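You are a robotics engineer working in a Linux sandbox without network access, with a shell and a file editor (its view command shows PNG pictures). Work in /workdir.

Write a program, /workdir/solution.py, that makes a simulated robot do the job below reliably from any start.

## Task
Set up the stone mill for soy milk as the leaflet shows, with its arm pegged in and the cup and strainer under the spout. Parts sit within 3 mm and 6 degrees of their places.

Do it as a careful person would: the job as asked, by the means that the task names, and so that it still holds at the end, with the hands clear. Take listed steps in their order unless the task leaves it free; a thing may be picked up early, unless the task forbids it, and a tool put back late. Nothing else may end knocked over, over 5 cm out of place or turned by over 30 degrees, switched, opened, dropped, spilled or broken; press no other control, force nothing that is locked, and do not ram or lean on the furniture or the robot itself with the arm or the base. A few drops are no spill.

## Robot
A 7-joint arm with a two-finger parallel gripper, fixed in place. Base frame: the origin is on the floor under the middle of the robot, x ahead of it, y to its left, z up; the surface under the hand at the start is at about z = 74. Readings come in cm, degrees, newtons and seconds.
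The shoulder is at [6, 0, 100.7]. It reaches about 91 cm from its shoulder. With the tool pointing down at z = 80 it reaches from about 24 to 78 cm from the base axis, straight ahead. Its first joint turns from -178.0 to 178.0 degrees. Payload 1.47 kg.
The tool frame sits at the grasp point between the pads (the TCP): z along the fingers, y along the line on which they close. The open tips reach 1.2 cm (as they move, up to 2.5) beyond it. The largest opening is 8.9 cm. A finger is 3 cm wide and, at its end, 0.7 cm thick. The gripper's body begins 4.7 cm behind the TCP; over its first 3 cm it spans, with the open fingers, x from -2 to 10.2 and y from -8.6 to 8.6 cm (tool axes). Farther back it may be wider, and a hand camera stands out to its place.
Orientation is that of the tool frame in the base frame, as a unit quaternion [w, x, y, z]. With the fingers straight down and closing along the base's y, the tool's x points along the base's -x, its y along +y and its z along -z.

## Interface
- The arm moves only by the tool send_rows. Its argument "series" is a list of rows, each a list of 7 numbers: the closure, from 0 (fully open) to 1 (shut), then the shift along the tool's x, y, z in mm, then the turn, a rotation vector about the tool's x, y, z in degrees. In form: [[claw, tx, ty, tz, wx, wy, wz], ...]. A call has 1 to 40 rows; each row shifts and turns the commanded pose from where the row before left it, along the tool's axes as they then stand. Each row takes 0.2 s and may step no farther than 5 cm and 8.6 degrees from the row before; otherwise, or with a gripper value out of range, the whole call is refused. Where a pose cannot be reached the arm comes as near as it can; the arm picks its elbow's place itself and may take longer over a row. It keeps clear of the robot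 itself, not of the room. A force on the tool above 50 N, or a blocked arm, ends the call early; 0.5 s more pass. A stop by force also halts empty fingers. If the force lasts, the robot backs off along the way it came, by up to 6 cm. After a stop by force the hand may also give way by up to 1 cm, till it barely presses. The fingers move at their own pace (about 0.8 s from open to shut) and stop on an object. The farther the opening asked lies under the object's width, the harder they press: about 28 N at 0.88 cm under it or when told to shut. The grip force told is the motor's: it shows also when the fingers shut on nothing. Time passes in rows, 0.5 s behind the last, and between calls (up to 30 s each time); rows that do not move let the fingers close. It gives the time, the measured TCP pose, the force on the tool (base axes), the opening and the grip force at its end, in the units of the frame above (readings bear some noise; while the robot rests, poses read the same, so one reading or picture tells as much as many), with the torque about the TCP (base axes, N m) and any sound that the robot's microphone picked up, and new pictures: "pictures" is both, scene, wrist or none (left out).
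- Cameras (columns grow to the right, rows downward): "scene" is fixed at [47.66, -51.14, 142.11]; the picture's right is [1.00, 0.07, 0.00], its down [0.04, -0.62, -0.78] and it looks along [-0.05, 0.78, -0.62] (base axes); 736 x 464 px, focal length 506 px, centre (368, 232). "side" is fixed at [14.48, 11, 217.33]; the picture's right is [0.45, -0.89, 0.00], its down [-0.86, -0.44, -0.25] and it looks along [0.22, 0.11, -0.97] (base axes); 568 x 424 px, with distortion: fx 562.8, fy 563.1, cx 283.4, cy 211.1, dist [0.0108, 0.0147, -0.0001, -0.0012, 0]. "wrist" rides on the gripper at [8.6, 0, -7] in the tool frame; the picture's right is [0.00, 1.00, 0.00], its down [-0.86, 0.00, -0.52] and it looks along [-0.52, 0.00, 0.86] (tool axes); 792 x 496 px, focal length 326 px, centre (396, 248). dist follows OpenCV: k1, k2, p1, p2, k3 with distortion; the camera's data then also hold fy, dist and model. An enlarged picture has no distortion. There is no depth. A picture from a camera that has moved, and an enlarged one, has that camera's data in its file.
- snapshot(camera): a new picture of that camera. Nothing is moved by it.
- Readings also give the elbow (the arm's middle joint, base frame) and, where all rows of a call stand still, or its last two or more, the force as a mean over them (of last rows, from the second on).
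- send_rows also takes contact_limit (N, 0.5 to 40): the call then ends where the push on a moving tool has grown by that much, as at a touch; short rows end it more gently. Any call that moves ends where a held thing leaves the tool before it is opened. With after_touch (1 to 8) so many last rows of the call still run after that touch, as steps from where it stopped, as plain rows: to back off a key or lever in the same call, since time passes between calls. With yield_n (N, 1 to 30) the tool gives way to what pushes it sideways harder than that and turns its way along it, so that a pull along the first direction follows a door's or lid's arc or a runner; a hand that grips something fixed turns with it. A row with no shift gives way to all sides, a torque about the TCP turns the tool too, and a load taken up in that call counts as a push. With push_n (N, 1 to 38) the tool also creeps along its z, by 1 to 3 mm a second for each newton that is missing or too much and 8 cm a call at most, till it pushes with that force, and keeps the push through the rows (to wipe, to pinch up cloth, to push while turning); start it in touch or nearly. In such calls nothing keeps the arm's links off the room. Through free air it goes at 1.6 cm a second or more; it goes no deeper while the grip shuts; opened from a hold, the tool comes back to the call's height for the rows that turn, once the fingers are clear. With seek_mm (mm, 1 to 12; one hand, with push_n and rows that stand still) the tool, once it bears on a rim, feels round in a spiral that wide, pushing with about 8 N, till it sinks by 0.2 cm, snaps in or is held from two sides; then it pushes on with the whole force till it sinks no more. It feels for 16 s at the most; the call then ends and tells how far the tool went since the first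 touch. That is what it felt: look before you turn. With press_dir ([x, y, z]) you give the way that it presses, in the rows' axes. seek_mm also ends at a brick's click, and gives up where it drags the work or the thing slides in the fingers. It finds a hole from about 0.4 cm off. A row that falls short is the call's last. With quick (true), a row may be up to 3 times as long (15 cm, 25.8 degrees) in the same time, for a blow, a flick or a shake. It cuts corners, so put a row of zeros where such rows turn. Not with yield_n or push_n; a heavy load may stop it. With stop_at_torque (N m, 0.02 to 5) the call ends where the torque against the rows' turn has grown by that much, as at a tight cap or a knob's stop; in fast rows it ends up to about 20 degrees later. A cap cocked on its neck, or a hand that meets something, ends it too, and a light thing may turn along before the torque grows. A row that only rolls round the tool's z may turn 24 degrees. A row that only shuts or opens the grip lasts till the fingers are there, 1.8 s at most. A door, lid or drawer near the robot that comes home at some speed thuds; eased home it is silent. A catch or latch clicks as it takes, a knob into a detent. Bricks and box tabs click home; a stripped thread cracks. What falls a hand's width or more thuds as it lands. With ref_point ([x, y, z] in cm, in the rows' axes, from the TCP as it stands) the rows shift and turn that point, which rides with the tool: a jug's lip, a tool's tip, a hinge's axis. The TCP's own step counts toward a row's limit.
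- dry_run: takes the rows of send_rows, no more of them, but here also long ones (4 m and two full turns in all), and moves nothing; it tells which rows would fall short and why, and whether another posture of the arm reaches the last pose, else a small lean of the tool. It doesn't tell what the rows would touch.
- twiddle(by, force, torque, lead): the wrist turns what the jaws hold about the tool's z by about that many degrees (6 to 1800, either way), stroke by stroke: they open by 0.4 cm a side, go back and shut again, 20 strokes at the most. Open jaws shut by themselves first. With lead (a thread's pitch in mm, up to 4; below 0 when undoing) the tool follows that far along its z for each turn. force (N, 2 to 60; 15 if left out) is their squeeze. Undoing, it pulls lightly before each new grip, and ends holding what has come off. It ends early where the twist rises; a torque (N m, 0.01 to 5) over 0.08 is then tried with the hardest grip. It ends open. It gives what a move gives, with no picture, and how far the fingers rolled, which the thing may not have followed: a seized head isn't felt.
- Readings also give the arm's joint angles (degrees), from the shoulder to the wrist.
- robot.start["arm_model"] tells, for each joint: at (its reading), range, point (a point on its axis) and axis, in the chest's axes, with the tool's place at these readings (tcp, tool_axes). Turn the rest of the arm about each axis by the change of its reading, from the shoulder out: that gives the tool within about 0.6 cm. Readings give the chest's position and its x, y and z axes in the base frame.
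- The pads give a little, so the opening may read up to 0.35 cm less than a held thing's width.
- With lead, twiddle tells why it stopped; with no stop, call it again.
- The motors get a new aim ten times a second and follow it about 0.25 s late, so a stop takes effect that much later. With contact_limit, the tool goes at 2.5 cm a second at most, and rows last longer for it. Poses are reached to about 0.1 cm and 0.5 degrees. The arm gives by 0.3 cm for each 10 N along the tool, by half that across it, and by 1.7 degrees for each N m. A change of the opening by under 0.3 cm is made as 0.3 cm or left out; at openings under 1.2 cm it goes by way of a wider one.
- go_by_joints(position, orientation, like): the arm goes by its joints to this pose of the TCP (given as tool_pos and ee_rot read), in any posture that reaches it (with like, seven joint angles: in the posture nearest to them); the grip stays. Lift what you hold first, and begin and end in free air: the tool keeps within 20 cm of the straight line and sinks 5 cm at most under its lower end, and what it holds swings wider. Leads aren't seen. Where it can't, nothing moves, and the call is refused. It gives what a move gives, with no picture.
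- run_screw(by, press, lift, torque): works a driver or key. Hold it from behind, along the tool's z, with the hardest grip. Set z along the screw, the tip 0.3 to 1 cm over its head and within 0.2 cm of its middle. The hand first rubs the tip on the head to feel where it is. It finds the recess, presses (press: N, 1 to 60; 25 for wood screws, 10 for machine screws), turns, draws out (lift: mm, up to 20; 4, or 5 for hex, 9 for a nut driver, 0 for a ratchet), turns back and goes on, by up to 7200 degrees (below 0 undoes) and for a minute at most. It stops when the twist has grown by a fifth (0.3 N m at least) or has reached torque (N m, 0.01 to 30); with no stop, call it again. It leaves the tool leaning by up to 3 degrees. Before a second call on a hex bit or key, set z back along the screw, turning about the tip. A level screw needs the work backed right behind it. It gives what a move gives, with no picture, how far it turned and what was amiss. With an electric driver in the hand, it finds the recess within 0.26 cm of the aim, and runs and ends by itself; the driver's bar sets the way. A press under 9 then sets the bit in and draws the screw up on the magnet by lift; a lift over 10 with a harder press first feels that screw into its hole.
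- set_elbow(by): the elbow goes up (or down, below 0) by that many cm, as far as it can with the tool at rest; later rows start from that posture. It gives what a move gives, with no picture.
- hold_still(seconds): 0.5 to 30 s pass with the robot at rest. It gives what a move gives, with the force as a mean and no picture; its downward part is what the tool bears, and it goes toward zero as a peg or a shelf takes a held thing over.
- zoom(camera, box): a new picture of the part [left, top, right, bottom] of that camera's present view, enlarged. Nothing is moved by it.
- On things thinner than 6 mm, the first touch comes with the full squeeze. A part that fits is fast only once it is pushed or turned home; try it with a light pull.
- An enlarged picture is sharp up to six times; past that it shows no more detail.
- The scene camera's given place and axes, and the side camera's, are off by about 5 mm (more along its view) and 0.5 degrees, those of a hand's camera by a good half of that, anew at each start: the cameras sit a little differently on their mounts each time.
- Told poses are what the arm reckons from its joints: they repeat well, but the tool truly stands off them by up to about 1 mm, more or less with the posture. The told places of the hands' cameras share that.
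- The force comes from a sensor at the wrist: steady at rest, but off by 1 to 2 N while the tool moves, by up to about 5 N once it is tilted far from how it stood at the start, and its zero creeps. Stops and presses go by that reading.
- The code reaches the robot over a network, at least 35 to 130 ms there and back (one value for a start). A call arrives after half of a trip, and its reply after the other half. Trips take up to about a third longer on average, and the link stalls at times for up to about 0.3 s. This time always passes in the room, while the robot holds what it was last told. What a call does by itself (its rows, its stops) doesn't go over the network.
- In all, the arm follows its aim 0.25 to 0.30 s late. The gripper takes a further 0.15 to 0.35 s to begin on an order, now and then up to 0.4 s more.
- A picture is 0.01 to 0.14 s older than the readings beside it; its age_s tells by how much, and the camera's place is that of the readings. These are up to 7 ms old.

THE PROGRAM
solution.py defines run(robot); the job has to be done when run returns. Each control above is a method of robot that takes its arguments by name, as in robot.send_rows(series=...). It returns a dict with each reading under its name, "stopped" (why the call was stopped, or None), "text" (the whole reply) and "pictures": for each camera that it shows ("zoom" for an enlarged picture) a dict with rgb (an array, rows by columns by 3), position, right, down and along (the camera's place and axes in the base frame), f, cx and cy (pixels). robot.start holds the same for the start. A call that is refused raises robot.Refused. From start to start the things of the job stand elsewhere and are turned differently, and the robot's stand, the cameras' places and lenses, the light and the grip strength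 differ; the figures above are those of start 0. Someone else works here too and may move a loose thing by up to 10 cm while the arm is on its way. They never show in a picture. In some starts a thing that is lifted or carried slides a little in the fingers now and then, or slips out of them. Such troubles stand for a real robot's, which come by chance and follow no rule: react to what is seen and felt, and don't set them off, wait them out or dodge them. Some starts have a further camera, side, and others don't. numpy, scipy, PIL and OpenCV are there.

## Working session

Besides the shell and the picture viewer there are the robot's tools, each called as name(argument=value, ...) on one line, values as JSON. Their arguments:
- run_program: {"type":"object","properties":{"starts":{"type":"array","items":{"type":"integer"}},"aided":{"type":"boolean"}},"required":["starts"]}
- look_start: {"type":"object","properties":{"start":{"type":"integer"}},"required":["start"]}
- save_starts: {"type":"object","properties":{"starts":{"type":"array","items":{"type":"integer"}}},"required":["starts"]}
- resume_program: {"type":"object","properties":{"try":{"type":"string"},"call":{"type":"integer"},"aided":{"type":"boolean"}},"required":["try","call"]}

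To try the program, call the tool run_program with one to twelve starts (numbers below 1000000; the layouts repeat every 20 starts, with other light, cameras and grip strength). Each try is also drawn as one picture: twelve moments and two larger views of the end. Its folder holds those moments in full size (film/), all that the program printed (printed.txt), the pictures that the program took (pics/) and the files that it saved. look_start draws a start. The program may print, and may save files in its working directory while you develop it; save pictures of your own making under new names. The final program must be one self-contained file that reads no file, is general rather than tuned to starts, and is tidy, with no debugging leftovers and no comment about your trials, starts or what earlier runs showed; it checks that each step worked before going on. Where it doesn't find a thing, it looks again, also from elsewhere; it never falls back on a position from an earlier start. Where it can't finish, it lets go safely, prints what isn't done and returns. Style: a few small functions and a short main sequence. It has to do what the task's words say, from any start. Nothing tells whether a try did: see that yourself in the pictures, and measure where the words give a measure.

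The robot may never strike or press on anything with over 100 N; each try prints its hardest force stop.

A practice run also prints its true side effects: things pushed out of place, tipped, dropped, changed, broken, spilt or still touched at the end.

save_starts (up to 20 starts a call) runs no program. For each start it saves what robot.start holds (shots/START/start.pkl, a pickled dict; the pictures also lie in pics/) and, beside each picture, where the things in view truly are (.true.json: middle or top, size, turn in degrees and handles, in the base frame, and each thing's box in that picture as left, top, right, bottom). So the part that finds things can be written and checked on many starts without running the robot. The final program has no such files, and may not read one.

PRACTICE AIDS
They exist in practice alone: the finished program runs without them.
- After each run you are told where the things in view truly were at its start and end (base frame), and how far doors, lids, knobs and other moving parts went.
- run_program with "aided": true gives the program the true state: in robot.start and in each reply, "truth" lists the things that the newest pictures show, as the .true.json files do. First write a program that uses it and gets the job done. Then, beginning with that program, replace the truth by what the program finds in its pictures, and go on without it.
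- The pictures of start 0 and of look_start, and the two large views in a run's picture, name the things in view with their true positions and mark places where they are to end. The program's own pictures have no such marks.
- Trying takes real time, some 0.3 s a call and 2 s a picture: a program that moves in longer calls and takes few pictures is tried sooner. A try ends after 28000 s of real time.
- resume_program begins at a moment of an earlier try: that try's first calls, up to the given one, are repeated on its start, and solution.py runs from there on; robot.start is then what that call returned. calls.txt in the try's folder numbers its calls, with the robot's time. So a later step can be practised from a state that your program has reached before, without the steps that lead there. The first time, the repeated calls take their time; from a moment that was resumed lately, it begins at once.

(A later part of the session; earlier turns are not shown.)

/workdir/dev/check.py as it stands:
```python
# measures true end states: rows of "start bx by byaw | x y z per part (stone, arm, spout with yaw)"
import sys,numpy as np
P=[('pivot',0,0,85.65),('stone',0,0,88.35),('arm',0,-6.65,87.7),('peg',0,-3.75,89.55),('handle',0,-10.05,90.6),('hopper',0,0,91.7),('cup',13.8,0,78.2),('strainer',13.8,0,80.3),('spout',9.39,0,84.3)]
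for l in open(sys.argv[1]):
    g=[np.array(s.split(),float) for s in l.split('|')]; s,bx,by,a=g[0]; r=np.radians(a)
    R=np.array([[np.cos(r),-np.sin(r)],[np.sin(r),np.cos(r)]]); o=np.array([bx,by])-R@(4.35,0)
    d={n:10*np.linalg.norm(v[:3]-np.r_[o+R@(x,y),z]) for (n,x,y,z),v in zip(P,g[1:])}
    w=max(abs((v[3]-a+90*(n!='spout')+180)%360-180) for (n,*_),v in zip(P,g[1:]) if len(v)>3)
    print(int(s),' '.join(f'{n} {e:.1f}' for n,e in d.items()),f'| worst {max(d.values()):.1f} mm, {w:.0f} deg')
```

```bash
cd /workdir && cat > /tmp/r037.txt <<'E'
6000 48.8 34.7 77|47.7 30.5 85.6|47.7 30.5 88.3 -12|54.1 29.0 87.7 -12|51.3 29.7 89.5|57.6 28.2 90.6|47.8 30.5 91.7|50.8 43.9 78.2|50.8 43.9 80.3|49.9 39.8 84.3 77
6002 44.7 32.1 63|42.7 28.2 85.6|42.6 28.2 88.3 -28|48.5 25.1 87.7 -27|46.0 26.5 89.5|51.6 23.5 90.6|42.7 28.2 91.7|49.0 40.4 78.2|49.0 40.5 80.3|47.0 36.5 84.3 63
6004 54.6 4.5 -101|55.5 8.8 85.6|55.4 8.8 88.3 169|48.9 10.1 87.7 169|51.7 9.5 89.5|45.5 10.7 90.6|55.4 8.7 91.7|52.8 -4.7 78.2|52.8 -4.6 80.3|53.6 -0.4 84.3 -101
6005 52.2 -7.3 3|47.8 -7.5 85.6|47.9 -7.5 88.3 -87|48.1 -14.1 87.7 -88|48.0 -11.3 89.5|48.2 -17.5 90.6|47.9 -7.6 91.7|61.6 -6.8 78.2|61.6 -6.7 80.3|57.2 -7.0 84.3 3
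6010 49.6 48.3 28|45.8 46.3 85.6|45.7 46.4 88.3 -62|48.9 40.4 87.7 -62|47.5 43.0 89.5|50.6 37.3 90.6|45.7 46.3 91.7|58.0 52.8 78.2|57.9 52.7 80.3|54.0 50.6 84.3 28
6011 40.9 35.2 -115|42.8 39.1 85.6|42.8 39.2 88.3 154|36.8 42.1 87.7 154|39.5 40.8 89.5|33.6 43.6 90.6|42.8 39.1 91.7|36.9 26.7 78.2|36.9 26.7 80.3|38.8 30.6 84.3 -115
6016 52.9 37.8 -54|50.3 41.3 85.6|50.3 41.3 88.3 -144|45.0 37.4 87.7 -143|47.4 39.1 89.5|42.3 35.3 90.6|50.3 41.3 91.7|58.4 30.1 78.2|58.4 30.2 80.3|55.9 33.7 84.3 -54
6018 44.8 36.3 -153|48.7 38.2 85.6|48.8 38.2 88.3 116|45.8 44.2 87.7 117|47.1 41.5 89.5|44.2 47.2 90.6|48.7 38.2 91.7|36.5 32.1 78.2|36.4 32.1 80.3|40.4 34.0 84.3 -153
6012 34.7 35.9 -79|33.8 40.1 85.6|33.9 40.2 88.3 -169|27.4 38.9 87.7 -169|30.2 39.5 89.5|24.0 38.3 90.6|33.9 40.2 91.7|36.6 26.5 78.2|36.5 26.5 80.3|35.7 30.8 84.3 -79
6017 52.8 39.6 -104|53.8 43.9 85.6|53.8 43.8 88.3 166|47.4 45.5 87.7 166|50.2 44.7 89.5|44.0 46.4 90.6|53.8 43.9 91.7|50.6 30.5 78.2|50.5 30.5 80.3|51.6 34.7 84.3 -104
6006 42.8 38.9 -148|46.4 41.2 85.6|46.4 41.2 88.3 123|42.8 46.8 87.7 123|44.4 44.4 89.5|41.0 49.7 90.6|46.4 41.1 91.7|34.9 33.8 78.2|34.8 33.9 80.3|38.6 36.2 84.3 -148
6009 53.0 37.9 27|49.2 36.0 85.6|49.2 36.0 88.3 -63|52.2 30.1 87.7 -64|50.9 32.7 89.5|53.7 26.9 90.6|49.2 35.9 91.7|61.3 42.3 78.2|61.4 42.3 80.3|57.5 40.2 84.3 27
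E
python3 dev/check.py /tmp/r037.txt; cmp solution.py runs/037_start6002/solution.py && echo "solution.py is the tested file"; cp solution.py dev/solution_v13_clean.txt; grep -c "slipped" runs/037_*/printed.txt | tr '\n' ' '; cat runs/037_*/printed.txt | grep -c slipped; grep -n "open(\|truth" solution.py
```

```text
6000 pivot 1.4 stone 1.4 arm 2.0 peg 2.0 handle 0.1 hopper 0.4 cup 1.3 strainer 1.3 spout 1.9 | worst 2.0 mm, 1 deg
6002 pivot 0.6 stone 1.4 arm 1.8 peg 0.9 handle 1.8 hopper 0.3 cup 1.2 strainer 0.2 spout 0.9 | worst 1.8 mm, 1 deg
6004 pivot 0.9 stone 0.7 arm 0.6 peg 0.7 handle 0.7 hopper 0.8 cup 0.8 strainer 1.8 spout 0.6 | worst 1.8 mm, 0 deg
6005 pivot 0.8 stone 0.7 arm 1.2 peg 0.8 handle 1.9 hopper 0.8 cup 0.4 strainer 1.1 spout 0.5 | worst 1.9 mm, 1 deg
6010 pivot 0.8 stone 1.6 arm 0.2 peg 0.8 handle 1.5 hopper 0.7 cup 0.8 strainer 0.6 spout 0.8 | worst 1.6 mm, 0 deg
6011 pivot 0.9 stone 1.0 arm 1.7 peg 1.8 handle 2.1 hopper 0.7 cup 0.6 strainer 0.6 spout 0.4 | worst 2.1 mm, 1 deg
6016 pivot 0.7 stone 0.7 arm 0.4 peg 1.0 handle 1.4 hopper 0.5 cup 0.8 strainer 0.7 spout 0.4 | worst 1.4 mm, 1 deg
6018 pivot 0.9 stone 1.5 arm 1.4 peg 1.8 handle 0.9 hopper 0.8 cup 1.5 strainer 0.9 spout 0.9 | worst 1.8 mm, 1 deg
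6012 pivot 1.1 stone 0.7 arm 0.6 peg 0.7 handle 0.5 hopper 0.4 cup 1.6 strainer 1.2 spout 1.6 | worst 1.6 mm, 0 deg
6017 pivot 1.1 stone 0.8 arm 0.7 peg 0.6 handle 1.8 hopper 0.9 cup 1.1 strainer 0.7 spout 0.2 | worst 1.8 mm, 0 deg
6006 pivot 1.0 stone 1.0 arm 1.7 peg 1.1 handle 1.7 hopper 1.4 cup 1.5 strainer 0.2 spout 0.8 | worst 1.7 mm, 1 deg
6009 pivot 1.2 stone 1.2 arm 1.2 peg 1.5 handle 0.7 hopper 0.8 cup 1.6 strainer 1.1 spout 0.2 | worst 1.6 mm, 1 deg
solution.py is the tested file
runs/037_start6000/printed.txt:2 runs/037_start6002/printed.txt:3 runs/037_start6004/printed.txt:0 runs/037_start6005/printed.txt:2 runs/037_start6006/printed.txt:0 runs/037_start6009/printed.txt:3 runs/037_start6010/printed.txt:1 runs/037_start6011/printed.txt:0 runs/037_start6012/printed.txt:0 runs/037_start6016/printed.txt:1 runs/037_start6017/printed.txt:0 runs/037_start6018/printed.txt:0 12
```

View /workdir/runs/037_start6002/film.png

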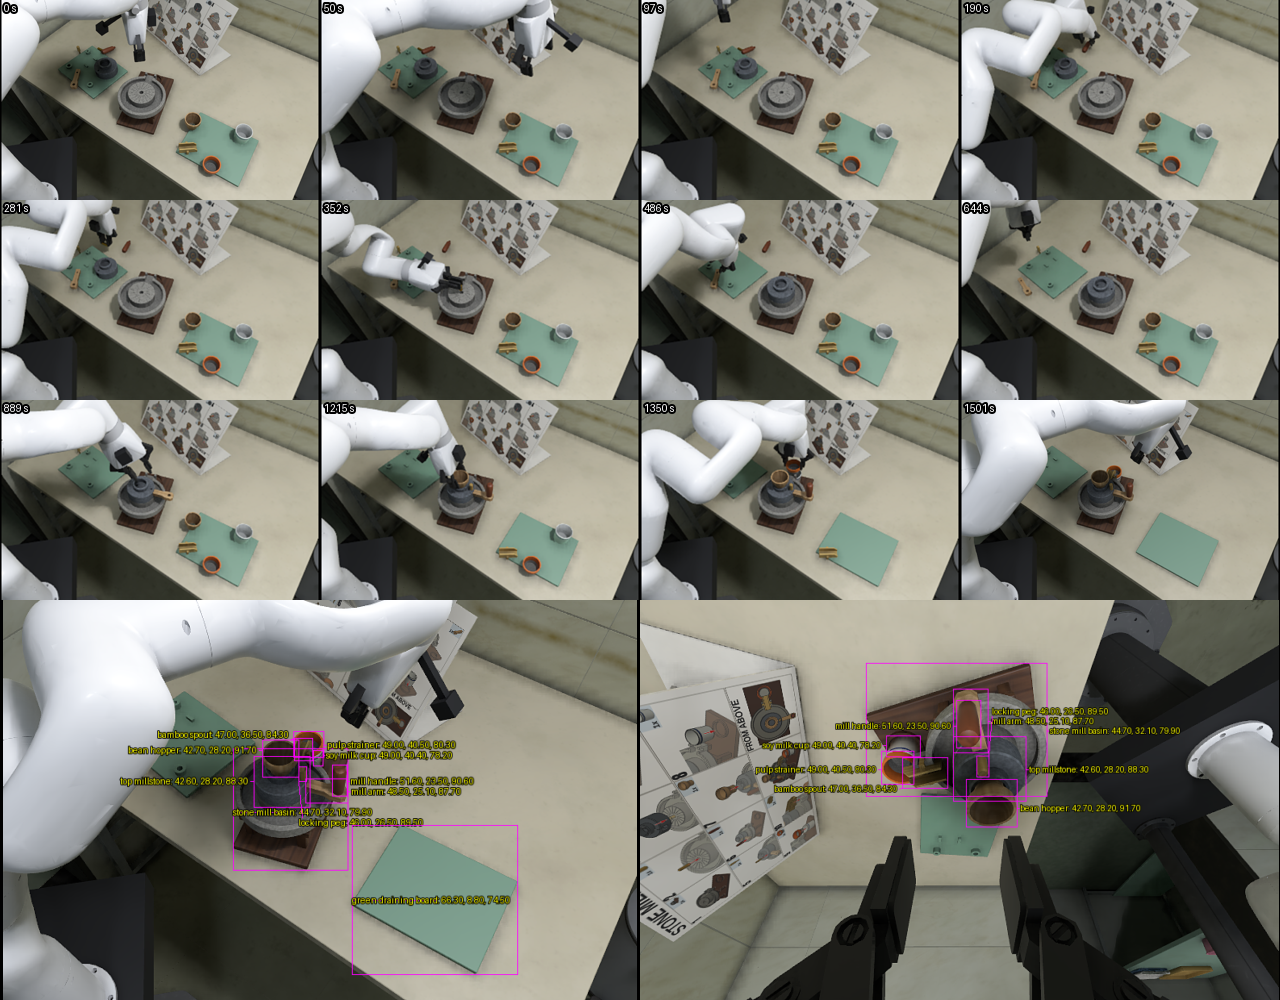

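View /workdir/runs/037_start6009/film.png

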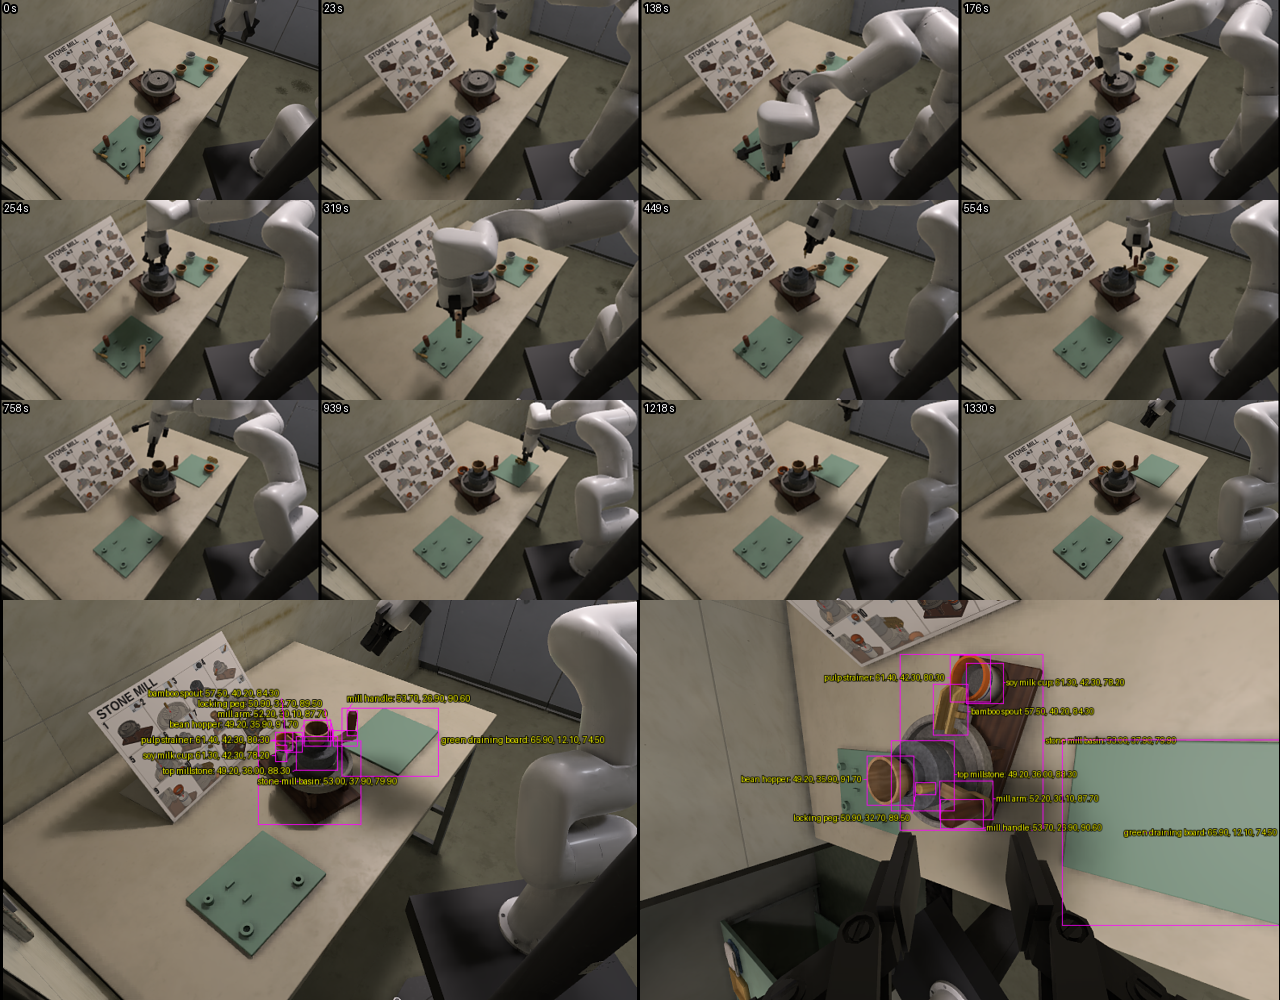

